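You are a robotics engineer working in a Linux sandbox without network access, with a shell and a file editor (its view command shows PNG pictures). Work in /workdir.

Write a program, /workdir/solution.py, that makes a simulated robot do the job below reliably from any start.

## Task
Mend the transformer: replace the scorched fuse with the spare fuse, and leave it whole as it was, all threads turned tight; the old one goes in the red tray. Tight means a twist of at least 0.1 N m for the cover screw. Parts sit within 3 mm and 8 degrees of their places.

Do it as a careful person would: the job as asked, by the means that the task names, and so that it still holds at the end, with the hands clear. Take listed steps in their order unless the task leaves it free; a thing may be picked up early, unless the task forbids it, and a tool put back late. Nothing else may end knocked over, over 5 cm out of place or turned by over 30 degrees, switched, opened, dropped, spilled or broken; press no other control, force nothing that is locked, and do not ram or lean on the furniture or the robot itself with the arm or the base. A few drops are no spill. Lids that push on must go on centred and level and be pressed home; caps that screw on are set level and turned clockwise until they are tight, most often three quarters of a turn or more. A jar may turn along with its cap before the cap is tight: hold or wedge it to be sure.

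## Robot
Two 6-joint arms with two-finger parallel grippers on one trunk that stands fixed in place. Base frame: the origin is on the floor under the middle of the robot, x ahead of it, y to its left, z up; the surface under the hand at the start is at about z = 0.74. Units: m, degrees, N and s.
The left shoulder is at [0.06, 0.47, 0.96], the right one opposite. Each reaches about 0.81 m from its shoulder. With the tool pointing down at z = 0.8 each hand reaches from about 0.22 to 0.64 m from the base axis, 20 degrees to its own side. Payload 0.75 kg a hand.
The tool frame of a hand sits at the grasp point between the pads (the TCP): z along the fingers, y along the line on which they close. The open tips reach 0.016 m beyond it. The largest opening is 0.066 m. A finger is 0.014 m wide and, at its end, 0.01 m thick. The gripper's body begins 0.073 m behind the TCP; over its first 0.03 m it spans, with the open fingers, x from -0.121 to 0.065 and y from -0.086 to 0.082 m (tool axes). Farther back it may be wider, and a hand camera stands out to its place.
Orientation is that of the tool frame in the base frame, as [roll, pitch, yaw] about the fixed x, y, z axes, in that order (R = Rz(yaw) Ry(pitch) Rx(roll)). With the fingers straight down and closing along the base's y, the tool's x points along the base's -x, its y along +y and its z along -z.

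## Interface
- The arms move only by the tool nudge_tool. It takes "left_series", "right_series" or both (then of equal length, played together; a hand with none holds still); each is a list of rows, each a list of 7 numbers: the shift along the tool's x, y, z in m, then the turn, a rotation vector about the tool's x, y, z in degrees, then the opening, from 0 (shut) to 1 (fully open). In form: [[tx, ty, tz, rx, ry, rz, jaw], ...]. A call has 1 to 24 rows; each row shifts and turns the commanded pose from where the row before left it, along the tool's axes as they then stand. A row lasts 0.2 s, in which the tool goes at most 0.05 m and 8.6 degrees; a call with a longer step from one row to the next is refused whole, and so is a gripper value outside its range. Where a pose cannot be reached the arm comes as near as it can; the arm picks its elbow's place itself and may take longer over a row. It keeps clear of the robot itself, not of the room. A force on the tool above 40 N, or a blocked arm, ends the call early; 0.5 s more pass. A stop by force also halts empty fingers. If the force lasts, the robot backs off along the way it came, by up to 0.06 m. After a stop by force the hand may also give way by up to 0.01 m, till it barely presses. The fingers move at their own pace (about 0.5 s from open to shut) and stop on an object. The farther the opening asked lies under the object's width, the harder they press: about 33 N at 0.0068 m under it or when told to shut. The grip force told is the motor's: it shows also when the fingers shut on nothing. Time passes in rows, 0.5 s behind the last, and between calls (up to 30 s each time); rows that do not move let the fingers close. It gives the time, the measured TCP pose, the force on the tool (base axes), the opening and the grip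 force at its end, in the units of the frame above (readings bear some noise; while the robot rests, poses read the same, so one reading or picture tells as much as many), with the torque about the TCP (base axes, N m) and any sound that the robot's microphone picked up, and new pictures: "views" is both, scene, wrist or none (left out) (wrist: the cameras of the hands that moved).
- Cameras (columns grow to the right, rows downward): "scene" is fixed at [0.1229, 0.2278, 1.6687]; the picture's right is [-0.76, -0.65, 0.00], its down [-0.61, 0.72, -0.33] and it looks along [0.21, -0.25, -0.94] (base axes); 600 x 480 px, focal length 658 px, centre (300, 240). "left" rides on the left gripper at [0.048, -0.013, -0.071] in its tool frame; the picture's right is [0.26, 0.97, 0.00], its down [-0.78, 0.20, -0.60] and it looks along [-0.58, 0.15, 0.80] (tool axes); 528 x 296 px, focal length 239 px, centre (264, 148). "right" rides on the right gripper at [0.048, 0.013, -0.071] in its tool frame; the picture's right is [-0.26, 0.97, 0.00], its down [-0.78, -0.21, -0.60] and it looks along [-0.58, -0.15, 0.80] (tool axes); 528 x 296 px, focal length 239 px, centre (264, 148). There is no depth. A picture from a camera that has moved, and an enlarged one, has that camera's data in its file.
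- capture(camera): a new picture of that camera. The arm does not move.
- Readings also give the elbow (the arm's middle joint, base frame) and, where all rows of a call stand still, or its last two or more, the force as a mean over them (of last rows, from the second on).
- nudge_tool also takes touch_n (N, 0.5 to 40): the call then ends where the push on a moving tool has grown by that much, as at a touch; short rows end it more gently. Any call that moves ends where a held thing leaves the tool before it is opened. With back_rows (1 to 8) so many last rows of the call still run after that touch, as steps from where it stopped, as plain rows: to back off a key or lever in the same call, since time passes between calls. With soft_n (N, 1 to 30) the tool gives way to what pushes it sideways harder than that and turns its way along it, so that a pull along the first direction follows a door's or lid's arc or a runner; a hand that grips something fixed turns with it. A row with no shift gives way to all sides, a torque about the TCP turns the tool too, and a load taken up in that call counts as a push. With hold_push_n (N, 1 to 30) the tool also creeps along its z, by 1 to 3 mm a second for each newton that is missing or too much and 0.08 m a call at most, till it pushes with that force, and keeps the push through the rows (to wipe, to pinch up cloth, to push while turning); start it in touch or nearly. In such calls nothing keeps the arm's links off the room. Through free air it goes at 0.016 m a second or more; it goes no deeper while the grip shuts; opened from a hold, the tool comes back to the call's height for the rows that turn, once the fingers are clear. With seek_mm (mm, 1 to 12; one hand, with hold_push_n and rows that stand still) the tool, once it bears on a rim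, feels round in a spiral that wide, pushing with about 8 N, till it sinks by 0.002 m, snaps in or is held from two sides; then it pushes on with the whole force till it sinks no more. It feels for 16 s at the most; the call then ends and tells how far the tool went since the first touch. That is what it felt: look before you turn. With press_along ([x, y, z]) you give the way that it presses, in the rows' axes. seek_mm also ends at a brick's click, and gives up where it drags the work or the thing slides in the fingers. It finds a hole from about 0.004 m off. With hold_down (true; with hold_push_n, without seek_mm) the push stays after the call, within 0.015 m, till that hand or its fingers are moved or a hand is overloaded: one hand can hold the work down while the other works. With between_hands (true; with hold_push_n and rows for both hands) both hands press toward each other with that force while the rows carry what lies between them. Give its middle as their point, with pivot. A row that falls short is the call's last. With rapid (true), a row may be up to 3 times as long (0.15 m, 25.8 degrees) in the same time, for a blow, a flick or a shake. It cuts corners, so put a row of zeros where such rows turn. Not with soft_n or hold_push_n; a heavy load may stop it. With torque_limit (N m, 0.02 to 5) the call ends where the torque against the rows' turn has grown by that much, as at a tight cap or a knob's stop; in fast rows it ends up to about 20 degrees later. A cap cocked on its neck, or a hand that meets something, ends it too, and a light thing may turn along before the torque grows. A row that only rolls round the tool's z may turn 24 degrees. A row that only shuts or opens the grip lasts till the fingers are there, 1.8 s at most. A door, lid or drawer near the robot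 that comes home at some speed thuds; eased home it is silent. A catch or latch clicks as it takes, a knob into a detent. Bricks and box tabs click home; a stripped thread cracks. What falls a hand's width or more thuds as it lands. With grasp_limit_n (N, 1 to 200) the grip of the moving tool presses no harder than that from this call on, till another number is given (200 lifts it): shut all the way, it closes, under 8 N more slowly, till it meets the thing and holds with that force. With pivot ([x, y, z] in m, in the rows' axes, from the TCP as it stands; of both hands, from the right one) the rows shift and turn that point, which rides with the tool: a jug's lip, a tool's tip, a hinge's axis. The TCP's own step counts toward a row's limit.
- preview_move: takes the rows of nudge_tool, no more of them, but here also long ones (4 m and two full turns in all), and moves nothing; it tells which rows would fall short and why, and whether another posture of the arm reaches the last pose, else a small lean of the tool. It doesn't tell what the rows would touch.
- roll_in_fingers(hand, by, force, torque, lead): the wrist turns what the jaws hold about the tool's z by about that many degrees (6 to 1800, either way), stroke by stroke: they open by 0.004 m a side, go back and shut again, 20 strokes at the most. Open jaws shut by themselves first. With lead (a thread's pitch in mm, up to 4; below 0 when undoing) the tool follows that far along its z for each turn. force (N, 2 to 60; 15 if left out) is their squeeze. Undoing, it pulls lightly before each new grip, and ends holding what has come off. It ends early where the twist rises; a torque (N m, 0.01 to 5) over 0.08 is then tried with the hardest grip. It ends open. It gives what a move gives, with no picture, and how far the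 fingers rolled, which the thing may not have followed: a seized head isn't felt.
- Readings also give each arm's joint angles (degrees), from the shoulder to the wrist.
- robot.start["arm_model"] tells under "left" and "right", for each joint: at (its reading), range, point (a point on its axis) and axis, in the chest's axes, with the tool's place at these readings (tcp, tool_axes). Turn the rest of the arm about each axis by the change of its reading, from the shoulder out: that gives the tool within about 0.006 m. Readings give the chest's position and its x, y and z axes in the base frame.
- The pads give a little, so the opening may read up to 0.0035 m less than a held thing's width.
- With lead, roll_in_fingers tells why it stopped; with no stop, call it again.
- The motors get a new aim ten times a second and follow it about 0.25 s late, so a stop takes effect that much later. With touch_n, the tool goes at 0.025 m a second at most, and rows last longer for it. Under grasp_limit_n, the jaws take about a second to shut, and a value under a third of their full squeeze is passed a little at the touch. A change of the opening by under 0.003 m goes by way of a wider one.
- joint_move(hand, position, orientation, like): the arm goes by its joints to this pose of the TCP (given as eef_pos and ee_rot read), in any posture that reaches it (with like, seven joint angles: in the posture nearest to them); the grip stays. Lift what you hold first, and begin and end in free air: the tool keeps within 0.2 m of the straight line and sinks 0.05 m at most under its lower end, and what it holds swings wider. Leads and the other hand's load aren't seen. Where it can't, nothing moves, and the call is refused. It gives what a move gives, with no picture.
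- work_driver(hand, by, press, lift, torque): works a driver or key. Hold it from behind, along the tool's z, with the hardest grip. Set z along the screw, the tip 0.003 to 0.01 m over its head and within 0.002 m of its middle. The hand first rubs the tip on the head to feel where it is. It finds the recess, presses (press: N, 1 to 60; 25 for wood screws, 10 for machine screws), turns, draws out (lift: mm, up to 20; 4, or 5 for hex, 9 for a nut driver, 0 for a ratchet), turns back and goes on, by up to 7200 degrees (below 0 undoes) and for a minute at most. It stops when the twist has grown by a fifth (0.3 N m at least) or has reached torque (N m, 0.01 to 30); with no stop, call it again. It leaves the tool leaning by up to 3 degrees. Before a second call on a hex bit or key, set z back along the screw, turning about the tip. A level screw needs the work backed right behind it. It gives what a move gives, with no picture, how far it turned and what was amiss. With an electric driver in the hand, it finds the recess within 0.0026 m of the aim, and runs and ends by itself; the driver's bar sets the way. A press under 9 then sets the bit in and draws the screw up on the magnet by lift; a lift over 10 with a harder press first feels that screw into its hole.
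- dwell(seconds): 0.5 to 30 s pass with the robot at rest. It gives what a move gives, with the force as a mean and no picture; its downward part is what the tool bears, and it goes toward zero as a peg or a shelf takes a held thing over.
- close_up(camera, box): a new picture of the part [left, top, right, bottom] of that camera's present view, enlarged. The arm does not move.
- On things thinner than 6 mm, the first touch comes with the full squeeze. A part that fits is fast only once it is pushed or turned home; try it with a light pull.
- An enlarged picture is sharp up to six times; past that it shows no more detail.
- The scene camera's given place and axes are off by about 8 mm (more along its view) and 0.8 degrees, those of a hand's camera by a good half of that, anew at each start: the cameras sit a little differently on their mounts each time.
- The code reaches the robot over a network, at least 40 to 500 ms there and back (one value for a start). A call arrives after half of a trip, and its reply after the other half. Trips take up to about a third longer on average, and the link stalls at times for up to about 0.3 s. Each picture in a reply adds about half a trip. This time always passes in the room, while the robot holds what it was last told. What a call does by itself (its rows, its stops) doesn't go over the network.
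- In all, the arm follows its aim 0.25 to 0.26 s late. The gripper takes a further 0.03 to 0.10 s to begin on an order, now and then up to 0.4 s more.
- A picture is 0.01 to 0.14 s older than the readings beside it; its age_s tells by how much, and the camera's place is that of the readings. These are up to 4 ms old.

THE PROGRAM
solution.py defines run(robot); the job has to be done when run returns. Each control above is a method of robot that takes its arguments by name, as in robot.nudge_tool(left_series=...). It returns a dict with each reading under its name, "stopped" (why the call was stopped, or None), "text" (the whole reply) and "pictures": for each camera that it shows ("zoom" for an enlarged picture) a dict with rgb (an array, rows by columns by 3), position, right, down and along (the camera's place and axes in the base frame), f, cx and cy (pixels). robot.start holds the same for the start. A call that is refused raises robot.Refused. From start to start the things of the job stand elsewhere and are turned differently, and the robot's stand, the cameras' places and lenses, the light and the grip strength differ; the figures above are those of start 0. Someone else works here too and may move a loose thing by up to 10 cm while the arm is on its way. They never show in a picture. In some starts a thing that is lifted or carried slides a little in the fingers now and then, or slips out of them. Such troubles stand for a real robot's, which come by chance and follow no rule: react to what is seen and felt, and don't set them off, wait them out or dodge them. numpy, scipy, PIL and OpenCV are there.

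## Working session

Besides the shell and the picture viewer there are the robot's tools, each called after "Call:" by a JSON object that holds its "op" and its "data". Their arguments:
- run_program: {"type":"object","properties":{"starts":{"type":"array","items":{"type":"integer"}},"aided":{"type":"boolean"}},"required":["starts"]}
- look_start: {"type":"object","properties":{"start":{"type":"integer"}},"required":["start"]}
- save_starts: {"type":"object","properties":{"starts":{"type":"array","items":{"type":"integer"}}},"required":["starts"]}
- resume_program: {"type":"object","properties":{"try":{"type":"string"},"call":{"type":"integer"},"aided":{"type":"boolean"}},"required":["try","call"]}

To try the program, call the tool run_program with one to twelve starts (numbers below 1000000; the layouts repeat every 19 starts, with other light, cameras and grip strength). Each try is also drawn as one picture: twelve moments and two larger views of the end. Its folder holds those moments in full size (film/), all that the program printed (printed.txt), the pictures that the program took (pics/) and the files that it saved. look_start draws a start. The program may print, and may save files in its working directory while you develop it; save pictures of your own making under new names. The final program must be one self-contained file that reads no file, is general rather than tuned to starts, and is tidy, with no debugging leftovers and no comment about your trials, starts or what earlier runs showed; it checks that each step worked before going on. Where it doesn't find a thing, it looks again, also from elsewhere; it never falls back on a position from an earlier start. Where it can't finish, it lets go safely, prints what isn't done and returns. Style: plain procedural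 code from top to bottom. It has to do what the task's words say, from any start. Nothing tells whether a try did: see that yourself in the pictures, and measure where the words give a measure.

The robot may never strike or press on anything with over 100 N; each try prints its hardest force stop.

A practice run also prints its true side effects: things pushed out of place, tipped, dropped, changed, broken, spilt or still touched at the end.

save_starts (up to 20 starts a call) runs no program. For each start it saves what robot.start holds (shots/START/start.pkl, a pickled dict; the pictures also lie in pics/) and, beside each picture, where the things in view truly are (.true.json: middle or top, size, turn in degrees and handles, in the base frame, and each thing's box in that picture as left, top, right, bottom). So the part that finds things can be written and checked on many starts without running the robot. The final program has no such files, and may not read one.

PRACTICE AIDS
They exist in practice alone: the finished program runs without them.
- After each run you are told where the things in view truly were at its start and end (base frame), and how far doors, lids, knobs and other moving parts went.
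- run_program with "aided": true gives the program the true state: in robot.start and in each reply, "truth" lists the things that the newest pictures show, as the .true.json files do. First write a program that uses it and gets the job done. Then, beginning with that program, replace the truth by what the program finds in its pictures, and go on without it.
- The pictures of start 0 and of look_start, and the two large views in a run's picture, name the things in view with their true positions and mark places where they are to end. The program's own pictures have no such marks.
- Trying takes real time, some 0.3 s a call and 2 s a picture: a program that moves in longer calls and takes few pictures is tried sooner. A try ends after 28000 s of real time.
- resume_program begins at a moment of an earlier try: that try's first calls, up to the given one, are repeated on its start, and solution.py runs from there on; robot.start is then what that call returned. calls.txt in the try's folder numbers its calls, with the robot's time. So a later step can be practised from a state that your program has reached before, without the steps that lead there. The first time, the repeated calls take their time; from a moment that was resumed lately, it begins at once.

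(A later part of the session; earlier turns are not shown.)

View /workdir/tmp/v.png

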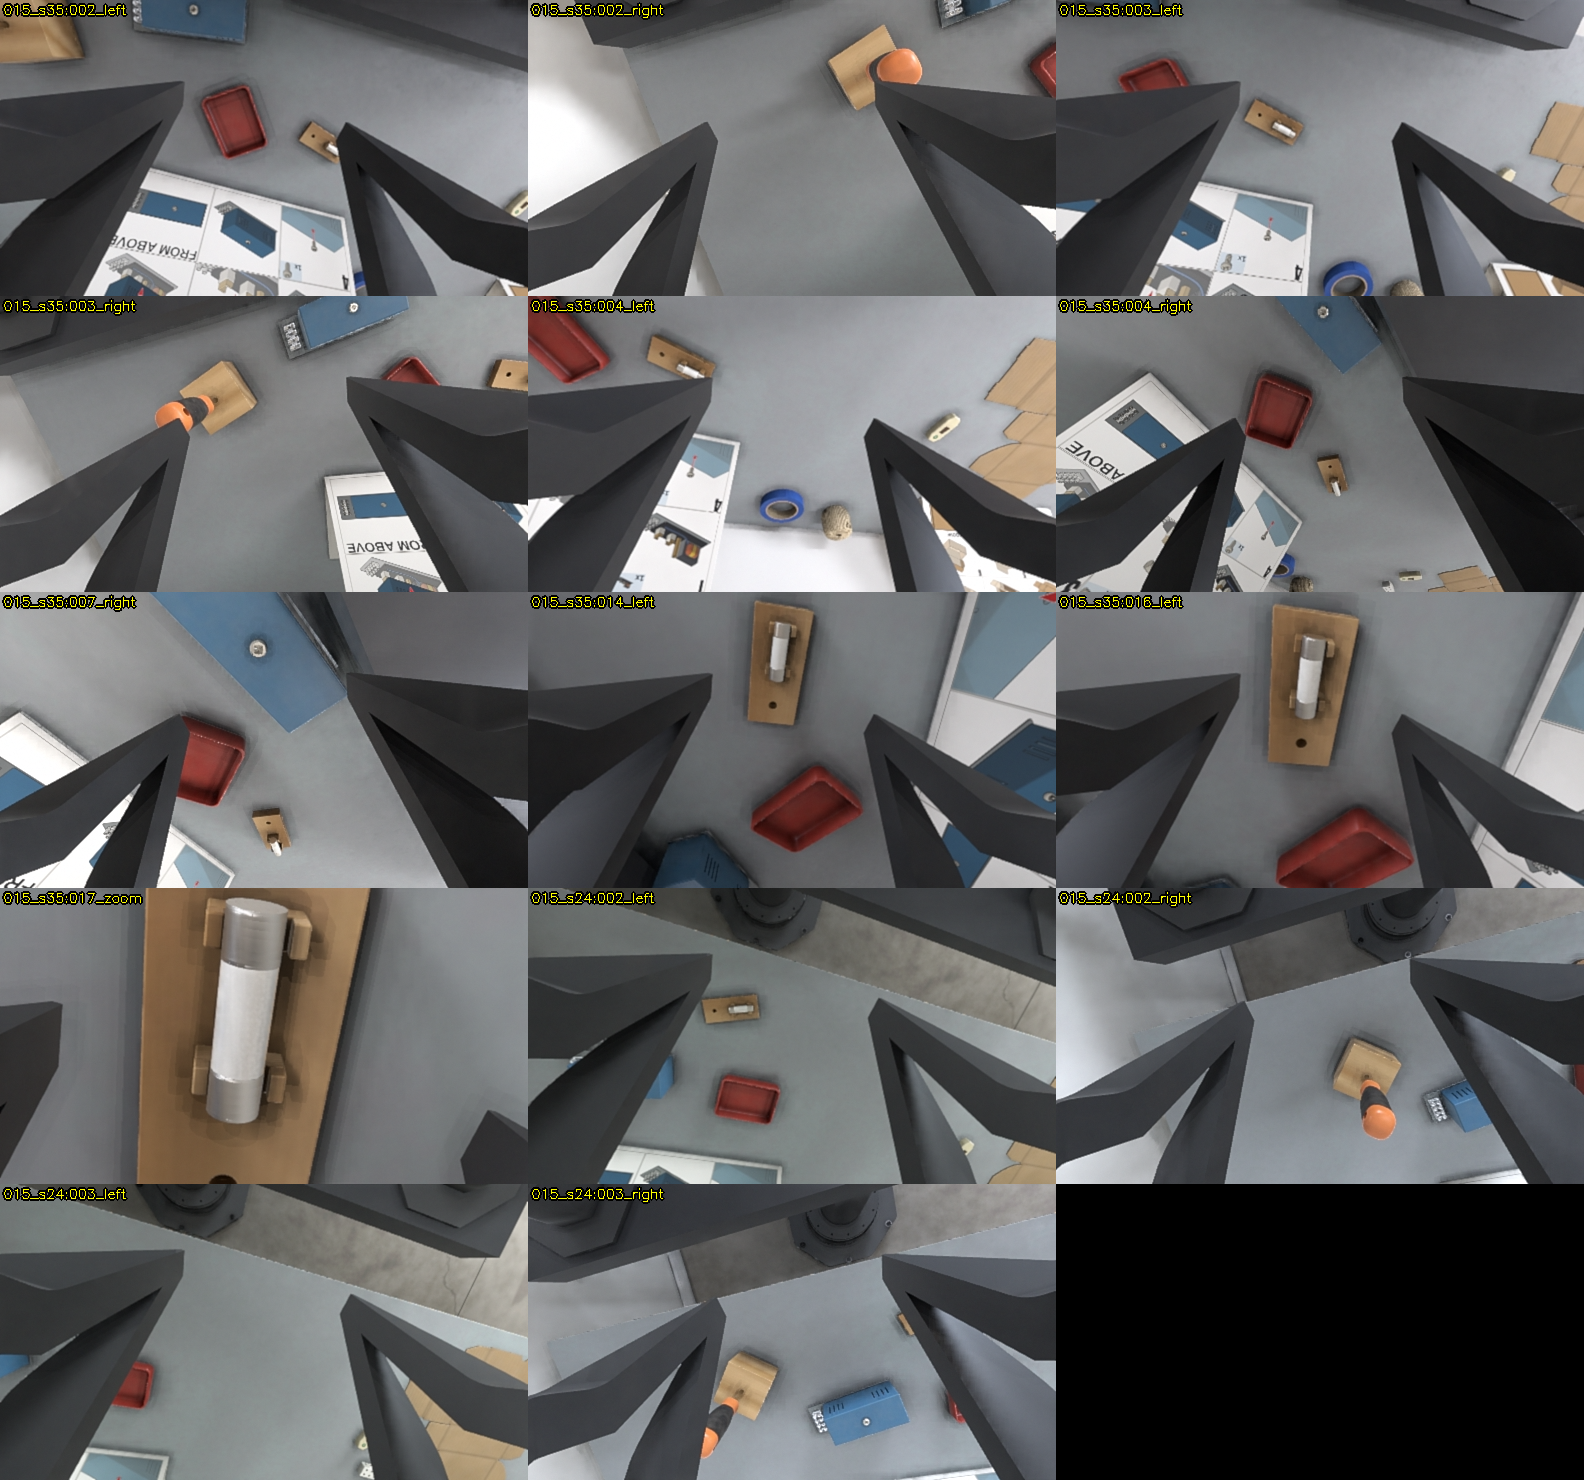

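```bash
cd /workdir; cat mk.sh; for f in base0 kin vis1 ctl util ctl2; do echo "#### $f"; cat dev/$f.py; done
```

```text
#!/bin/bash
cd /workdir; cat dev/base0.py dev/kin.py dev/vis1.py dev/ctl.py dev/util.py "$@" > solution.py; python3 -m pyflakes solution.py 2>/dev/null | grep -v -e redefinition -e 'imported but' | head; python3 -c "import ast;ast.parse(open('/workdir/solution.py').read())"
#### base0
import numpy as np, cv2, pickle, time
from scipy.spatial.transform import Rotation as Rot
np.set_printoptions(precision=2,suppress=True,linewidth=200)
S={}
LOG=[]
def pose(h,r=None):
    r=r or S['r']
    return np.array(r[h+'_eef_pos']), Rot.from_euler('xyz',r[h+'_ee_rot'],degrees=True).as_matrix()
def rv(R): return Rot.from_matrix(R).as_rotvec()
def ex(v): return Rot.from_rotvec(v).as_matrix()
def down(yaw):
    "tool down, its x toward yaw (deg)"
    a=np.radians(yaw); x=np.array([np.cos(a),np.sin(a),0]); z=np.array([0,0,-1.]); return np.c_[x,np.cross(z,x),z]
def init(robot):
    S['robot']=robot; S['start']=S['r']=robot.start; S['jaw']={'left':1.,'right':1.}
    for h in S['jaw']:
        S['jaw'][h]=min(1,robot.start[h+'_gripper_width']/0.066) if robot.start[h+'_grasp_force']<3 else 0
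    S['cmd']={h:pose(h) for h in ('left','right')}
def keep(r,tag=''):
    if 'clock' in r: S['r']=r
    if 'truth' in r: S['truth']=r['truth']
    LOG.append(dict(tag=tag,reply=r,state={k:v for k,v in S['r'].items() if k not in('pictures','truth')},cmd=dict(S['cmd']),jaw=dict(S['jaw'])))
    return r
def truth(name):
    for t in S.get('truth',S['robot'].start.get('truth',[])):
        if t['name']==name and 'centre' in t: return t
def send(h,rows,tag='',**kw):
    p,R=S['cmd'][h]
    for r in rows:
        p=p+R@np.array(r[:3]); R=R@ex(np.radians(r[3:6]))
    S['cmd'][h]=(p,R); S['jaw'][h]=rows[-1][6]
    r=S['robot'].nudge_tool(**{h+'_series':[[float(x) for x in r] for r in rows]},**kw)
    if r['stopped']: print('STOPPED',r['stopped'])
    return keep(r,tag)
def line(p0,R0,p1,R1,jaw,step=0.03,turn=7.0,nmin=1):
    w=rv(R0.T@R1); n=max(nmin,int(np.ceil(max(np.linalg.norm(p1-p0)/step,np.degrees(np.linalg.norm(w))/turn))))
    return [[*((R0@ex(w*i/n)).T@(p1-p0)/n),*np.degrees(w/n),jaw] for i in range(n)]
def cmd_to(h,p,R,jaw=None,step=0.03,**kw):
    rows=line(*S['cmd'][h],np.array(p,float),R,S['jaw'][h] if jaw is None else jaw,step)
    for i in range(0,len(rows),24): r=send(h,rows[i:i+24],**kw)
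    return r
def go(h,p,R,jaw=None,n=1,step=0.03,**kw):
    for i in range(n):
        pm,Rm=pose(h); pc,Rc=S['cmd'][h]
        r=cmd_to(h,pc+np.array(p)-pm,R@Rm.T@Rc,jaw,step,**kw)
    return r
def jaw(h,j,n=3,**kw): return send(h,[[0,0,0,0,0,0,j]]*n,**kw)
def snap(c,tag=''): return keep(S['robot'].capture(camera=c),tag)['pictures'][c]
def zoom(c,box,tag=''): return keep(S['robot'].close_up(camera=c,box=[int(b) for b in box]),tag)['pictures']['zoom']
def proj(pic,P):
    d=np.atleast_2d(P)-pic['position']; z=d@pic['along']
    return np.c_[pic['cx']+pic['f']*(d@pic['right'])/z,pic['cy']+pic['f']*(d@pic['down'])/z]
def save(): pickle.dump(dict(start=S['robot'].start,log=LOG),open('log.pkl','wb'))
def short(h,r=None):
    r=r or S['r']
    return f"t={r['clock']} p={r[h+'_eef_pos']} r={r[h+'_ee_rot']} F={r[h+'_force']} T={r[h+'_ft_torque']} w={r[h+'_gripper_width']} g={r[h+'_grasp_force']} stop={r['stopped']}"
def say(*a):
    with open('out.txt','a') as f: print(len(LOG),*a,file=f)
def tail(r): return ' | '.join(l for l in r['text'].split('\n') if not l.startswith(('left','right','chest','clock')))
#### kin
import numpy as np
from scipy.spatial.transform import Rotation as Rot
J6=[0,1,3,4,5,6]
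def ex(v): return Rot.from_rotvec(v).as_matrix()
def rv(R): return Rot.from_matrix(R).as_rotvec()
def fk(m,q,chest=np.array([0,0,0.96])):
    R=np.eye(3);t=np.zeros(3);P=[];A=[]
    for k,j in enumerate(J6):
        a=np.array(m['axis'][j]);a=a/np.linalg.norm(a);p=np.array(m['point'][j])
        P.append(R@p+t+chest);A.append(R@a)
        Rj=ex(a*np.radians(q[k]-m['at'][j]));t=t+R@(p-Rj@p);R=R@Rj
    p=R@np.array(m['tcp'])+t+chest
    Rt=R@Rot.from_matrix(np.array(m['tool_axes']).T).as_matrix()
    P=np.array(P);A=np.array(A)
    return p,Rt,np.r_[np.cross(A,p-P).T,A.T],P
def ik(m,p,R,q):
    q=np.array(q,float)
    for i in range(30):
        p0,R0,J,_=fk(m,q);e=np.r_[p-p0,rv(R@R0.T)]
        if np.linalg.norm(e)<1e-7:break
        q+=np.degrees(np.linalg.solve(J.T@J+1e-6*np.eye(6),J.T@e)).clip(-20,20)
    return q
#### vis1
def frame(R=np.eye(3), p=(0, 0, 0)):
    T = np.eye(4); T[:3, :3] = R; T[:3, 3] = p
    return T
inv=np.linalg.inv
def unit(v): return v/np.maximum(np.linalg.norm(v,axis=-1,keepdims=True),1e-12)
def at(T, P): return np.asarray(P) @ T[:3, :3].T + T[:3, 3]
def twist(x): return frame(ex(x[3:]),x[:3])
def untwist(T): return np.r_[T[:3,3],rv(T[:3,:3])]
def mount(h):
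    s = 1 if h == 'right' else -1
    right = np.array([-0.2560 * s, 0.9667, 0]); along = np.array([-0.5762, -0.1526 * s, 0.8029])
    return frame(Rot.from_matrix(np.c_[right, np.cross(along, right), along]).as_matrix(), [0.048, 0.013 * s, -0.071])
def pix(pic, Pc):
    return Pc[..., :2] / np.maximum(Pc[..., 2:],0.004) * pic['f'] + [pic['cx'] - 0.5, pic['cy'] - 0.5]
def bil(img, uv):
    uv = np.asarray(uv, np.float32); s = uv.shape[:-1]; uv=uv.reshape(-1, s[-1], 2)
    return cv2.remap(img, uv[..., 0], uv[..., 1], cv2.INTER_LINEAR, borderMode=cv2.BORDER_REPLICATE).reshape(s + img.shape[2:])
def box(x0,x1,y0,y1,z0,z1,r=0):
    return np.array([[x,y,z] for x in (x0+r,x1-r) for y in (y0+r,y1-r) for z in (z0+r,z1-r)])/1e3
def disc(r,z,x=0,y=0,n=20):
    a=np.arange(n)*2*np.pi/n
    return np.c_[x+r*np.cos(a),y+r*np.sin(a),z+0*a]/1e3
def finger(w,s,d=22):
    return np.array([[x+k*dd,s*(w*500+t+m*dd),16-dd] for dd in (0,d) for x,k in ((8.9,0.206),(-0.9,-0.312)) for t,m in ((0,0.077),(1.45,0.431))])/1e3
def profile_edges(feat, uv, n, reach, sign):
    t = np.arange(-np.ceil(reach) - 1, np.ceil(reach) + 1.01, 0.5)
    v = bil(feat, uv[:, None] + n[:, None] * t[None, :, None])
    g = v[:, :-4] - v[:, 4:]; t = t[2:-2]
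    g = np.linalg.norm(g,axis=2) if g.ndim==3 else g*sign if sign else abs(g)
    k = np.argmax(g * (1 - 0.5 * (t / reach) ** 2), 1).clip(1, len(t) - 2); i = np.arange(len(uv))
    for _ in range(2): k=(k+(g[i,k+1]>g[i,k])-(g[i,k-1]>g[i,k]).astype(int)).clip(1,len(t)-2)
    a, b, c = g[i, k - 1], g[i, k], g[i, k + 1]
    return t[k] + 0.5 * np.clip(0.5 * (a - c) / np.minimum(a - 2 * b + c, -1e-9), -1, 1), b*(b>=np.maximum(a,c))
def make_view(pic,state,h,cam):
    v=dict(pic); v['tool']=frame(*pose(h,state)[::-1]); v['cam']=v['tool']@cam; v['w']=state[h+'_gripper_width']; v['hand']=h
    rgb=cv2.GaussianBlur(pic['rgb'].astype(np.float32),(0,0),0.8)
    small=rgb[::4,::4].reshape(-1,3); s=small.sum(1); c=small/s[:,None].clip(1)
    k=(abs(c[:,0]-c[:,2])<0.11)&(s>150)&(s<690)
    grey=np.median(small[k],0) if k.sum()>200 else np.array([110,110,110.])
    rgb=rgb/grey.astype(np.float32)
    v['col']=rgb
    v['blue']=rgb[...,2]-rgb[...,0]; v['lum']=rgb.mean(2); v['dark']=-rgb.max(2)
    m=np.zeros(rgb.shape[:2],np.uint8)
    for s in (1,-1):
        for V in (finger(v['w'],s,50),):
            cv2.fillConvexPoly(m,cv2.convexHull(np.round(pix(v,at(inv(cam),V))).clip(-1e4,1e4).astype(np.int32)),1)
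    v['hidden']=cv2.dilate(m,np.ones((7,7),np.uint8))
    return v
def outline(v,X,part,gap=3.0):
    "sample points (object frame), picture normals and pixel offsets"
    T=inv(v['cam'])@X; V=part['V']; C=at(T,V); U=pix(v,C)
    if 'edges' in part: E=part['edges']
    else:
        k=cv2.convexHull(U.astype(np.float32),returnPoints=False).ravel(); E=zip(k,np.roll(k,-1))
    P=[];N=[]
    for a,b in E:
        if min(a,b)>=part.get('skip',1e9) or min(C[a,2],C[b,2])<0.005: continue
        L=np.linalg.norm(U[b]-U[a]); n=int(min(L/gap+0.7,60))
        if n==0: continue
        f=(np.arange(n)+0.5)/n
        d=(U[b]-U[a])/L
        P.append(V[a]+f[:,None]*(V[b]-V[a])); N.append(np.tile([d[1],-d[0]],(n,1)))
    if not P: return np.zeros((0,3)),np.zeros((0,2)),np.zeros((0,2))
    P=np.vstack(P);N=np.vstack(N); C=at(T,P)
    r=part.get('r',0)
    if r:
        m=unit(np.c_[N,-(N*C[:,:2]).sum(1)/C[:,2]]); P=P+r*m@T[:3,:3]; C=at(T,P)
    U=pix(v,C); H,W=v['lum'].shape
    k=(U[:,0]>3)&(U[:,0]<W-4)&(U[:,1]>3)&(U[:,1]<H-4)
    if not part.get('front'): k[k]=v['hidden'][U[k,1].astype(int),U[k,0].astype(int)]==0
    return P[k],N[k],U[k]
def fit(views,model,X0,sigma,reaches=(10,6,4,2.5,2)):
    X=X0.copy(); W0=np.diag(1/np.asarray(sigma)**2) if np.ndim(sigma)==1 else inv(sigma)
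    for reach in reaches:
        obs=[];total=0
        for v in views:
            z=max(1,(v['f']/240)**(0.8 if reach>3 else 0.4))
            for part in model:
                P,N,U=outline(v,X,part); total+=len(P)
                if len(P)==0: continue
                o,st=profile_edges(v[part['feat']],U,N,reach*z,part.get('sign',1))
                k=st>max(part.get('least',0.02),0.15*np.percentile(st,80))
                obs.append((v,P[k],N[k],(U+o[:,None]*N)[k],z,part.get('weight',1)))
        for it in range(4):
            A=W0.copy(); b=-W0@untwist(inv(X0)@X); R=[]
            for v,P,N,U,z,wt in obs:
                T=inv(v['cam'])@X; C=at(T,P); r=((U-pix(v,C))*N).sum(1)/z
                g=(np.c_[N,-(N*C[:,:2]).sum(1)/C[:,2]]*v['f']/z/C[:,2:])@T[:3,:3]
                J=np.c_[g,np.cross(P,g)]; w=wt/(1+(r/(0.2*reach))**2)**2/1.0**2*min(1,(3/reach)**1)
                A+=J.T@(J*w[:,None]); b+=J.T@(w*r); R.append(r)
            X=X@twist(np.linalg.solve(A,b))
    R=np.concatenate(R) if R else np.zeros(0)
    return X,inv(A),(abs(R)<0.8).sum()/max(total,1),total
def draw(v,X,model,s=2,im=None,col=(255,0,0)):
    if im is None: im=cv2.resize(v['rgb'],None,fx=s,fy=s,interpolation=cv2.INTER_CUBIC)
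    for part in model:
        for u in outline(v,X,part)[2]: cv2.circle(im,tuple(np.round(((u+0.5)*s-0.5)*16).astype(int)),12,col,-1,cv2.LINE_AA,4)
    return im
def fingers(w): return [dict(V=finger(w,s),skip=4,feat='dark',front=True) for s in (1,-1)]
def calibrate(pic,state,h):
    v=make_view(pic,state,h,mount(h)); v['cam']=mount(h); model=fingers(v['w']); z=v['f']/240
    P,N,U=(np.vstack(a) for a in zip(*[outline(v,np.eye(4),p) for p in model]))
    best=[]
    for sc in (0.9,0.95,1,1.05,1.1):
        d=np.array([(x,y) for x in range(-28,29,2) for y in range(-28,29,2)])*z
        c=U.mean(0); u=((U-c)*sc+c)[None]+d[:,None]
        s=np.minimum(bil(v['dark'],u-2.5*z*N)-bil(v['dark'],u+2.5*z*N),0.25).mean(1); best.append((s.max(),sc,*d[s.argmax()]))
    _,sc,dx,dy=max(best)
    M=mount(h); C=at(inv(M),P).mean(0); C2=(C+np.array([dx,dy,0])*C[2]/v['f'])/sc
    X=frame(p=M[:3,:3]@(C2-C))
    X,cov,q,n=fit([v],model,X,[0.006]*3+[np.radians(0.3)]*3,(6,4,3,2,2))
    return inv(X)@M,q
COVER=[dict(V=box(-65.5,65.5,-27,27,-55,0,1.5),r=0.0015,feat='blue')]
SCREW=[dict(V=np.r_[disc(5.5,0),disc(5.5,2.8),disc(4,4)],feat='blue',sign=-1)]
def rz(d): return ex([0,0,np.radians(d)])
#### ctl
BAND=np.radians([0.22,1.3,0.4,0.15,0.3,0.22])
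def tool(h): return frame(*pose(h)[::-1])
def joints(h): return np.array(S['r'][h+'_joint angles'])[J6]
def gap(A,B): return np.r_[B[:3,3]-A[:3,3],rv(B[:3,:3]@A[:3,:3].T)]
def shifted(T,d): return frame(ex(d[3:])@T[:3,:3],T[:3,3]+d[:3])
def rows_between(A,B,jaw,step=0.03,turn=7.0,nmin=1): return line(A[:3,3],A[:3,:3],B[:3,3],B[:3,:3],jaw,step,turn,nmin)
def jac(h): return fk(S['start']['arm_model'][h],joints(h))[2]
def move(h,T,jaw=None,step=0.03,rest=0,kappa=1.0,push=None,**kw):
    u=S.setdefault('play',{}).setdefault(h,np.zeros(6)); jaw=S['jaw'][h] if jaw is None else jaw
    A=tool(h); J=jac(h); e=gap(A,T); d=np.linalg.solve(J,e)
    take=(np.sign(d)*BAND/2-u)*np.clip(abs(d)/np.radians(0.1),0,1)*kappa
    if push is not None: take=take+np.sign(d)*push
    t=J@take; B=shifted(T,t)
    if np.linalg.norm(e[:3])>step: rows=rows_between(A,shifted(A,t),jaw)+rows_between(shifted(A,t),B,jaw,step)
    else: rows=rows_between(A,B,jaw,step)
    rows+=[[0,0,0,0,0,0,jaw]]*rest
    for i in range(0,len(rows),24):
        r=send(h,rows[i:i+24],**kw)
        if r['stopped']: break
    dq=np.linalg.solve(J,gap(A,tool(h)))
    u=np.clip(u+d+take-dq,-BAND/2,BAND/2)
    S['play'][h]=np.where(abs(dq)>np.radians(0.3),np.sign(dq)*BAND/2,u)
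    return d,dq
def settle(h,T,tol=0.0003,tries=8,kappa=1.0,rest=0,stuck=0.0,verbose=False,**kw):
    push=np.zeros(6);out=[]
    for i in range(tries):
        A=tool(h); e=gap(A,T); out.append(np.linalg.norm(e[:3]*[1,1,0.5])*1e3)
        if out[-1]<tol*1e3 and np.linalg.norm(e[3:])<np.radians(0.7): break
        n=np.linalg.norm(e[3:]); e[3:]*=max(0,1-np.radians(0.25)/n) if n<np.radians(2) else 1
        d,dq=move(h,shifted(A,e),kappa=kappa,rest=rest,push=push,**kw)
        push=np.where((dq/d<0.3)&(abs(d)>np.radians(0.04)),BAND*stuck,0)
    return out
#### util
K=np.array([1e3,1e3,1e3,57.3,57.3,57.3])
def look(h,box=None,tag=''):
    pic=snap(h,tag) if box is None else zoom(h,box,tag)
    return make_view(pic,S['r'],h,S['cam'][h])
def roll(h,**kw):
    r=keep(S['robot'].roll_in_fingers(hand=h,**kw),'roll'); say('roll',kw,short(h),tail(r)); S['jaw'][h]=r[h+'_gripper_width']/0.066 if r[h+'_grasp_force']<3 else 0
    return r
def tr(*names):
    out=''
    for n in names:
        for t in S['truth']:
            if n in t['name'] and 'centre' in t: out+=f" [{n} {t['centre']} y{t['yaw']} t{t['tilt']} {t['foot_top_z']}]"
    return out
def mark(name,**kw):
    pickle.dump(dict(S={k:v for k,v in S.items() if k!='robot'},start=S['start'],**kw),open(f'state_{name}.pkl','wb')); say('MARK',name,'call',S.get('n0',0)+len(LOG))
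def resume(robot,run,name,n0):
    D=pickle.load(open(f'/workdir/runs/{run}/state_{name}.pkl','rb')); S.update(D['S']); S['robot']=robot; S['r']=robot.start; S['n0']=n0
    return D
def spin(a,j,step=20):
    n=int(np.ceil(abs(a)/step)); return [[0,0,0,0,0,a/n,j]]*n
def grip(j): return [[0,0,0,0,0,0,j]]
#### ctl2
PAD=np.array([0.004,0,0])
def play(h,path,**kw):
    "path: list of (pose relative to the present command, jaw)"
    T=np.eye(4); rows=[]
    for B,j in path:
        x=untwist(inv(T)@B); row=np.r_[x[:3].round(4),np.degrees(x[3:]).round(1)]
        T=T@twist(np.r_[row[:3],np.radians(row[3:])]); rows.append([*row,round(j,3)])
    for i in range(0,len(rows),24):
        r=send(h,rows[i:i+24],**kw)
        if r['stopped']: break
    return r
def about(a,dz=0.0): return frame(p=PAD+[0,0,dz])@frame(rz(a))@frame(p=-PAD)
def arc(a,j,lead=0.0,T=np.eye(4)):
    n=int(np.ceil(abs(a)/22)); return [(T@about(a*k/n,lead*a*k/n/360),j) for k in range(1,n+1)]
I4=np.eye(4)
def head(v,X,rise=0):
    P=at(X,[0,0,rise+0.002]); C=at(inv(v['cam']),P); u=pix(v,C); r=0.0057*v['f']/C[2]
    b=v['blue']/np.maximum(v['lum'],0.15)
    return u,r
```

```bash
cd /workdir; for f in vis2 lib e7 e8 e9 e10; do echo "#### $f"; cat dev/$f.py; done; ls runs; nproc
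```

```text
#### vis2
from scipy.spatial import ConvexHull
LIGHT={'black':0,'iron':1,'plate':2,'burnt':1,'brass':2,'copper':1,'wood':2,'white':4,'metal':3,'blue':1,'red':1}
WARM={'brass':2,'copper':2,'wood':2,'red':3,'blue':-2}
def solid(V,stuff,r=0.0,edges=True):
    eq=np.unique(ConvexHull(V).equations.round(7),axis=0); eq[:,3]-=r/1e3
    return dict(V=V,stuff=stuff,r=r/1e3,eq=eq,edges=edges)
def block(x0,x1,y0,y1,z0,z1,stuff,r=0.0,**kw):
    (x0,x1),(y0,y1)=sorted((x0,x1)),sorted((y0,y1))
    return solid(box(x0,x1,y0,y1,z0,z1,r),stuff,r,**kw)
def cast(model,O,D):
    "index of the part first hit by each ray, -1 if none, and distance"
    best=np.full(len(D),np.inf); idx=np.full(len(D),-1)
    for i,p in enumerate(model):
        a=D@p['eq'][:,:3].T; b=-(p['eq'][:,:3]@O+p['eq'][:,3]); t=b/np.where(abs(a)<1e-12,1e-12,a)
        t0=np.where(a<0,t,0).max(1); t1=np.where(a>=0,t,np.inf).min(1)
        k=(t0<t1)&(t0<best); best[k]=t0[k]; idx[k]=i
    return idx,best
def contours(v,X,model,gap=3.0):
    "visible outline points (object frame), picture normals, pixels, feature index & sign"
    T=inv(v['cam'])@X; Ti=inv(T); out=[]
    for i,p in enumerate(model):
        if not p['edges']: continue
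        P,N,U=outline(v,X,dict(V=p['V'],r=p['r']),gap); out.append((P,N,U,np.full(len(P),i)))
    P,N,U,I=(np.concatenate(a) for a in zip(*out))
    C=at(T,P); ray=unit(C); side=unit(np.c_[N,-(N*C[:,:2]).sum(1)/C[:,2]])
    a,_=cast(model,Ti[:3,3],(C-0.0003*side)@T[:3,:3]); b,_=cast(model,Ti[:3,3],(C+0.0008*side)@T[:3,:3])
    stuff=[p['stuff'] for p in model]+['table']
    warm=np.array([WARM.get(s,0) for s in stuff]); light=np.array([LIGHT.get(s,-9) for s in stuff])
    dw=warm[a]-warm[b]; dl=np.where(b<0,np.where(light[a]==4,1,np.where(light[a]<2,-1,0)),light[a]-light[b])
    kind=np.where(dw!=0,0,np.where(dl!=0,1,2)); sign=np.where(dw!=0,np.sign(dw),np.sign(dl))
    k=(a==I)&((kind<2)|(b<0))
    return P[k],N[k],U[k],kind[k],sign[k],I[k]
def features(v):
    c=v['col']
    v['feat']=np.dstack([c[...,0]*0.7+c[...,1]*0.3-c[...,2],c.mean(2)*0.6]).astype(np.float32)
    return v
def edges_at(v,U,N,kind,sign,reach):
    t=np.arange(-np.ceil(reach)-1,np.ceil(reach)+1.01,0.5)
    val=bil(v['feat'],U[:,None]+N[:,None]*t[None,:,None]); g=(val[:,:-4]-val[:,4:])/(val[...,1].mean(1)+0.3)[:,None,None]; t=t[2:-2]
    g=np.where(kind[:,None]==0,g[...,0]*sign[:,None],np.where(kind[:,None]==1,g[...,1]*sign[:,None],np.linalg.norm(g,axis=2)))
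    k=np.argmax(g*(1-0.5*(t/reach)**2),1).clip(1,len(t)-2); i=np.arange(len(U))
    for _ in range(2): k=(k+(g[i,k+1]>g[i,k])-(g[i,k-1]>g[i,k]).astype(int)).clip(1,len(t)-2)
    a,b,c=g[i,k-1],g[i,k],g[i,k+1]
    return t[k]+0.5*np.clip(0.5*(a-c)/np.minimum(a-2*b+c,-1e-9),-1,1),b*(b>=np.maximum(a,c))
def fit2(views,model,X0,sigma,reaches=(10,6,4,2.5,2),X=None):
    X=X0.copy() if X is None else X; W0=np.diag(1/np.asarray(sigma)**2) if np.ndim(sigma)==1 else inv(sigma)
    for reach in reaches:
        obs=[];total=0
        for v in views:
            z=max(1,(v['f']/240)**(0.8 if reach>3 else 0.4))
            P,N,U,kind,sign,_=contours(v,X,model); total+=len(P)
            if len(P)==0: continue
            o,st=edges_at(v,U,N,kind,sign,reach*z); k=st>0.03
            obs.append((v,P[k],N[k],(U+o[:,None]*N)[k],z,np.minimum(st[k]/0.12,1)))
        for it in range(4):
            A=W0.copy(); b=-W0@untwist(inv(X0)@X); R=[np.zeros(0)]
            for v,P,N,U,z,wt in obs:
                T=inv(v['cam'])@X; C=at(T,P); r=((U-pix(v,C))*N).sum(1)/z
                g=(np.c_[N,-(N*C[:,:2]).sum(1)/C[:,2]]*v['f']/z/C[:,2:])@T[:3,:3]
                J=np.c_[g,np.cross(P,g)]; w=wt/(1+(r/(0.3*reach))**2)**2*min(1,3/reach)
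                A+=J.T@(J*w[:,None]); b+=J.T@(w*r); R.append(r)
            X=X@twist(np.linalg.solve(A,b))
    return X,inv(A),(abs(np.concatenate(R))<0.9).sum()/max(total,1),total
def draw2(v,X,model,s=2,im=None):
    if im is None: im=cv2.resize(v['rgb'],None,fx=s,fy=s,interpolation=cv2.INTER_CUBIC)
    P,N,U,kind,sign,_=contours(v,X,model)
    for u,k in zip(U,kind): cv2.circle(im,tuple(np.round(((u+0.5)*s-0.5)*16).astype(int)),12,[(255,0,255),(0,255,0),(0,255,255)][k],-1,cv2.LINE_AA,4)
    return im
def prism(r,z0,z1,n=20,a0=0):
    a=np.arange(n)*2*np.pi/n+a0
    return np.array([[r*np.cos(t),r*np.sin(t),z] for t in a for z in (z0,z1)])/1e3
def rod(r,x0,x1,n=20): return prism(r,x0,x1,n)[:,[2,0,1]]
#### lib
import sys,glob,os
for f in ('base0','kin','vis1','ctl','util','ctl2'): exec(open(f'/workdir/dev/{f}.py').read())
def load(run,state=None):
    D=pickle.load(open(f'/workdir/runs/{run}/log.pkl','rb')); return D
def views_of(D,cam,h='right'):
    out=[]
    for i,l in enumerate(D['log']):
        for k,p in l['reply'].get('pictures',{}).items():
            if k in (h,'zoom'): v=make_view(p,l['state'],h,cam); v['i']=i+1; v['kind']=k; out.append(v)
    return out
def rect(v,X,xr,yr,z,s=8,axes='xy'):
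    gx,gy=np.meshgrid(np.arange(xr[0],xr[1],1/s),np.arange(yr[1],yr[0],-1/s))
    P={'xy':np.dstack([gx,gy,0*gx+z]),'xz':np.dstack([gx,0*gx+z,gy]),'yz':np.dstack([0*gx+z,gx,gy])}[axes]/1e3
    u=pix(v,at(inv(v['cam'])@X,P)).astype(np.float32)
    im=cv2.remap(v['rgb'],u[...,0],u[...,1],cv2.INTER_CUBIC)
    for x in range(int(np.ceil(xr[0]/5))*5,xr[1],5):
        for y in range(int(np.ceil(yr[0]/5))*5,yr[1],5):
            cv2.circle(im,(int((x-xr[0])*s),int((yr[1]-y)*s)),1,(0,255,0) if x%10==0 and y%10==0 else (0,160,255),-1)
        if x%10==0: cv2.putText(im,str(x),(int((x-xr[0])*s)-6,10),0,0.35,(0,255,0))
    for y in range(int(np.ceil(yr[0]/10))*10,yr[1],10): cv2.putText(im,str(y),(0,int((yr[1]-y)*s)+4),0,0.35,(0,255,0))
    return im
def show(ims,cols=2,name='v'):
    H=max(i.shape[0] for i in ims);W=max(i.shape[1] for i in ims); rows=(len(ims)+cols-1)//cols
    M=np.zeros((rows*H,cols*W,3),np.uint8)
    for k,i in enumerate(ims): M[k//cols*H:k//cols*H+i.shape[0],k%cols*W:k%cols*W+i.shape[1]]=i
    cv2.imwrite(f'/workdir/tmp/{name}.png',M[...,::-1])
#### e7
def run(robot):
    init(robot); h='right'
    S['cam']={h:calibrate(robot.start['pictures'][h],robot.start,h)[0] for h in('left','right')}
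    c=truth('blue transformer cover'); C=np.array(c['centre'][:2]+[0.8]); yaw=c['yaw']
    p,R=pose('left'); cmd_to('left',[0.3,0.3,1.05],R)
    az=np.degrees(np.arctan2(C[1]+0.47,C[0]-0.06)); y0=180+az-120
    cmd_to(h,[C[0],C[1],1.05],down(y0))
    X=frame(rz(yaw),C); J=0.3
    def G(z): return frame(down(y0-yaw),[0,0,z])@frame(p=-PAD)
    move(h,X@G(0.07),jaw=J,rest=2)
    X,cov,q,n=fit([look(h)],COVER+SCREW,X,[0.02]*3+[0.06]*3,(40,30,20,12,8,5,3,2,2))
    for z in (0.035,0.024):
        settle(h,X@G(z),tol=0.001,tries=2,kappa=0.7,rest=2)
        X,cov,q,n=fit([look(h)],COVER+SCREW,X,[0.003]*3+[0.01]*3)
    rise=0
    for i in range(18):
        g=G(0.0165)
        for k in range(3):
            move(h,X@g,rest=1,kappa=0.8 if k==0 else 0.5); e=untwist(inv(g)@inv(X)@tool(h))*K
            say(i,'at',e[:3],S['r'][h+'_force'])
            if abs(e[0])<2.5 and abs(e[1])<2.5 and e[2]>-2.3: break
        D=frame(p=[0,0,np.clip((6.5-S['r'][h+'_force'][2])*0.001,0.0,0.01)])
        r=play(h,[(I4,0)]+[(D,0)]+arc(-240,0,T=D),rapid=True,views='wrist' if i>11 else 'none'); rise+=0.00066
        say('  turned',untwist(inv(X)@tool(h)@frame(p=PAD))[:3]*1e3,r[h+'_gripper_width'],r[h+'_force'],r[h+'_ft_torque'][2],tail(r),tr('cover screw'))
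        if i>=4: mark(f's{i}',X=X,rise=rise)
        if r['stopped']: break
        U=frame(p=[0,0,-0.009-0.0009*r[h+'_force'][2]]); U0=frame(p=[0,0,-0.0009*r[h+'_force'][2]])
        r=play(h,[(U0,0)]*2+[(U,J)]*3+arc(240,J,T=U),rapid=True,views='wrist'); S['play'][h][1]=-BAND[1]/2
        v=make_view(r['pictures'][h],r,h,S['cam'][h])
        X2,cov,q,n=fit([v],COVER+[dict(SCREW[0],V=SCREW[0]['V']+[0,0,rise])],X,[0.003]*3+[0.01]*3,(16,10,6,4,2.5,2))
        say('  back',round(q,2),untwist(inv(X)@X2)[:3]*1e3,untwist(inv(g)@inv(X2)@tool(h))[:3]*1e3,tail(r)[:60],tr('cover screw'))
        X=X2
        if r['stopped'] or q<0.4: break
    save()
#### e8
def run(robot):
    D=resume(robot,'011_start4','s9',43); X=D['X']; h='right'; J=0.3
    r=S['r']; say(short(h))
    U0=frame(p=[0,0,-0.001*max(0,r[h+'_force'][2]-5)]); U=frame(p=[0,0,-0.04])
    r=play(h,[(U0,0)]*2+[(U0,J)]*2+[(U,J)]*2,views='wrist'); say(tail(r),tr('cover screw'))
    S['play'][h][1]=-BAND[1]/2
    def G(z,x=0): return frame(down(0),[x,0,z])@frame(p=-PAD)
    move(h,X@G(0.04),jaw=1,rest=2)
    X,cov,q,n=fit([look(h)],COVER,X,[0.003]*3+[0.01]*3); say(q,tr('cover screw'))
    settle(h,X@G(0.022),tol=0.001,tries=2,kappa=0.7,rest=1)
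    move(h,X@G(-0.005),rest=2); say(untwist(inv(G(-0.005))@inv(X)@tool(h))*K)
    r=play(h,[(I4,0)]*2,views='wrist'); say(short(h),tr('cover','base'))
    T=tool(h)
    for dz in (0.012,0.035,0.08):
        move(h,frame(p=[0,0,dz])@T,step=0.01,rest=1,views='wrist'); say(short(h),tr('cover','base'))
    mark('up',X=X)
    off=np.array([0.096,-0.053,0])
    move(h,frame(p=off+[0,0,0.08])@T,views='wrist')
    r=move(h,frame(p=off+[0,0,-0.002])@T,step=0.015,rest=2); say(short(h),tr('cover','base'))
    r=play(h,[(I4,1)]*2+[(frame(p=[0,0,-0.04]),1),(frame(p=[0,0,-0.08]),1)],views='wrist'); say(short(h),tr('cover','base'))
    mark('aside',X=X)
    for a,z,x in ((0,0.06,0.03),(0,0.03,0.03),(90,0.05,0.03),(-90,0.05,0.03),(-90,0.05,-0.02)):
        move(h,X@frame(down(a),[x,0,z]),rest=2); look(h); look(h,[132,0,396,148])
        say(tr('fuse','base'))
    save()
#### e9
def zoom_at(h,P,half):
    T=inv(tool(h)@S['cam'][h]); u=pix(dict(f=239.3,cx=264,cy=148),at(T,P)); w=half; hh=half*296/528
    x=np.clip(u[0],w,528-w); y=np.clip(u[1],hh,296-hh)
    return look(h,[x-w,y-hh,x+w,y+hh])
def run(robot):
    D=resume(robot,'012_start4','aside',56); X=D['X']; h='right'; J=0.3
    def G(z,x=0.037): return frame(down(0),[x,0,z])@frame(p=-PAD)
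    move(h,X@G(0.04),jaw=J,rest=2)
    for dx in (0.010,0.008,0.006,0.002,0.004):
        g=G(-0.015,0.037+dx)
        settle(h,X@G(0.0,0.037+dx),tol=0.001,tries=3,kappa=0.7,rest=1)
        move(h,X@g,rest=2)
        r=play(h,[(I4,0)]*2,views='wrist'); say(dx,untwist(inv(X)@tool(h))[:3]*1e3,r[h+'_gripper_width'],r[h+'_force'],tr('scorched'))
        if dx!=0.004: play(h,[(I4,J)]*2)
    T=tool(h)
    for dz in (0.005,0.012,0.04):
        move(h,frame(p=[0,0,dz])@T,step=0.005,rest=1,views='wrist'); r=S['r']; say(short(h),tail(r),tr('scorched','base'))
    mark('pulled',X=X)
    move(h,frame(p=[0,0,0.09])@T)
    c=truth('red tray'); P=np.array([0.44,0.10,0.80]); az=np.arctan2(P[1]+0.47,P[0]-0.06)
    R=ex(np.radians(-30)*np.array([-np.sin(az),np.cos(az),0]))@down(np.degrees(az)+180)
    move(h,frame(R,P+[0,0,0.05]),rest=1,views='wrist'); say(short(h))
    move(h,frame(R,P+[0,0,-0.027]),rest=2,step=0.015,views='wrist'); say(short(h),tr('scorched'))
    r=play(h,[(I4,0.4)]*2+[(frame(p=[0,0,-0.04]),0.4),(frame(p=[0,0,-0.08]),1)],views='wrist'); say(short(h),tail(r),tr('scorched'))
    move(h,X@G(0.08),jaw=1,rest=1)
    mark('binned',X=X)
    F=at(X,[0.037,0,-0.028])
    for a,tilt,x,y,z in ((0,0,0.037,0,0.025),(0,0,0.0,0,0.03),(90,0,0.037,0,0.025),(-90,0,0.037,0,0.025),(90,25,0.037,0.0,0.02),(90,0,0.037,-0.04,0.025),(0,20,0.045,0,0.02)):
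        move(h,X@frame(down(a)@ex([0,np.radians(-tilt),0]),[x,y,z]),rest=3); look(h); zoom_at(h,F,66); zoom_at(h,at(X,[0,0,-0.003]),44)
        say(short(h),tr('base'))
    save()
#### e10
def zoom_at(h,P,half):
    T=inv(tool(h)@S['cam'][h]); u=pix(dict(f=239.3,cx=264,cy=148),at(T,P)); w=half; hh=half*296/528
    x=np.clip(u[0],w,528-w); y=np.clip(u[1],hh,296-hh)
    return look(h,[x-w,y-hh,x+w,y+hh],tag=h)
def both(TL,TR,**kw):
    rows={}
    n=max(len(line(*S['cmd'][h],T[:3,3],T[:3,:3],1,0.045,8)) for h,T in (('left',TL),('right',TR)))
    for h,T in (('left',TL),('right',TR)):
        rows[h+'_series']=[[float(x) for x in r] for r in line(*S['cmd'][h],T[:3,3],T[:3,:3],1,0.045,8,n)]+[[0,0,0,0,0,0,1]]; S['cmd'][h]=(T[:3,3],T[:3,:3])
    return keep(S['robot'].nudge_tool(**rows,**kw),'both')
def run(robot):
    init(robot)
    S['cam']={h:mount(h) for h in('left','right')}
    up=lambda h: frame(pose(h)[1],np.r_[pose(h)[0][:2],max(1.06,pose(h)[0][2])])
    both(up('left'),up('right'))
    R=ex([0,np.radians(22),0])@down(180)
    both(frame(R,[0.3,0.06,1.08]),frame(R,[0.3,-0.33,1.08]),views='wrist')
    both(frame(R,[0.3,0.24,1.08]),frame(R,[0.3,-0.15,1.08]),views='both')
    T={}
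    for l in [dict(reply=robot.start)]+LOG:
        for t in l['reply'].get('truth',[]):
            if 'centre' in t: T[t['name']]=t
    pickle.dump(T,open('truth.pkl','wb'))
    c=T['blue transformer cover']; C=np.array(c['centre'][:2]+[0.8]); az=np.degrees(np.arctan2(C[1]+0.47,C[0]-0.06))
    both(frame(down(180),[0.25,0.35,1.05]),frame(down(180+az),[C[0],C[1],1.0]),views='wrist')
    for sgn in (1,-1):
        r=robot.preview_move(right_series=[[0,0,0.183,0,0,0,1]]+[[0,0,0,0,0,sgn*15,1]]*11); say('preview',sgn,r['text'][:400].replace('\n',' | '))
    move('right',frame(down(180+az),C+[0,0,0.09]),rest=1,views='wrist',tag='cover')
    move('right',frame(down(180+az),C+[0,0,0.22]))
    move('right',frame(down(180),[0.3,-0.35,1.05]))
    f=T['spare fuse']; F=np.array(f['centre']); h='left' if np.hypot(F[0]-0.06,F[1]-0.47)<0.59 else 'right'
    y=f['yaw']+(180 if h=='left' else 0)
    move(h,frame(down(180),[F[0],F[1],1.02])); move(h,frame(down(y),[F[0],F[1],0.95]))
    move(h,frame(down(y),F+[0,0,0.10]),rest=1,views='wrist',tag='rest')
    move(h,frame(down(y),F+[0,0,0.04]),rest=2,views='wrist',tag='rest'); zoom_at(h,F,100)
    save()
002_start2
003_start14
003_start4
004_start13
004_start14
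004_start4
005_start13
005_start14
005_start4
006_start4
007_start4
008_start4
009_start4
010_start4
011_start4
012_start4
013_start4
014_start4
015_start24
015_start35
2
```

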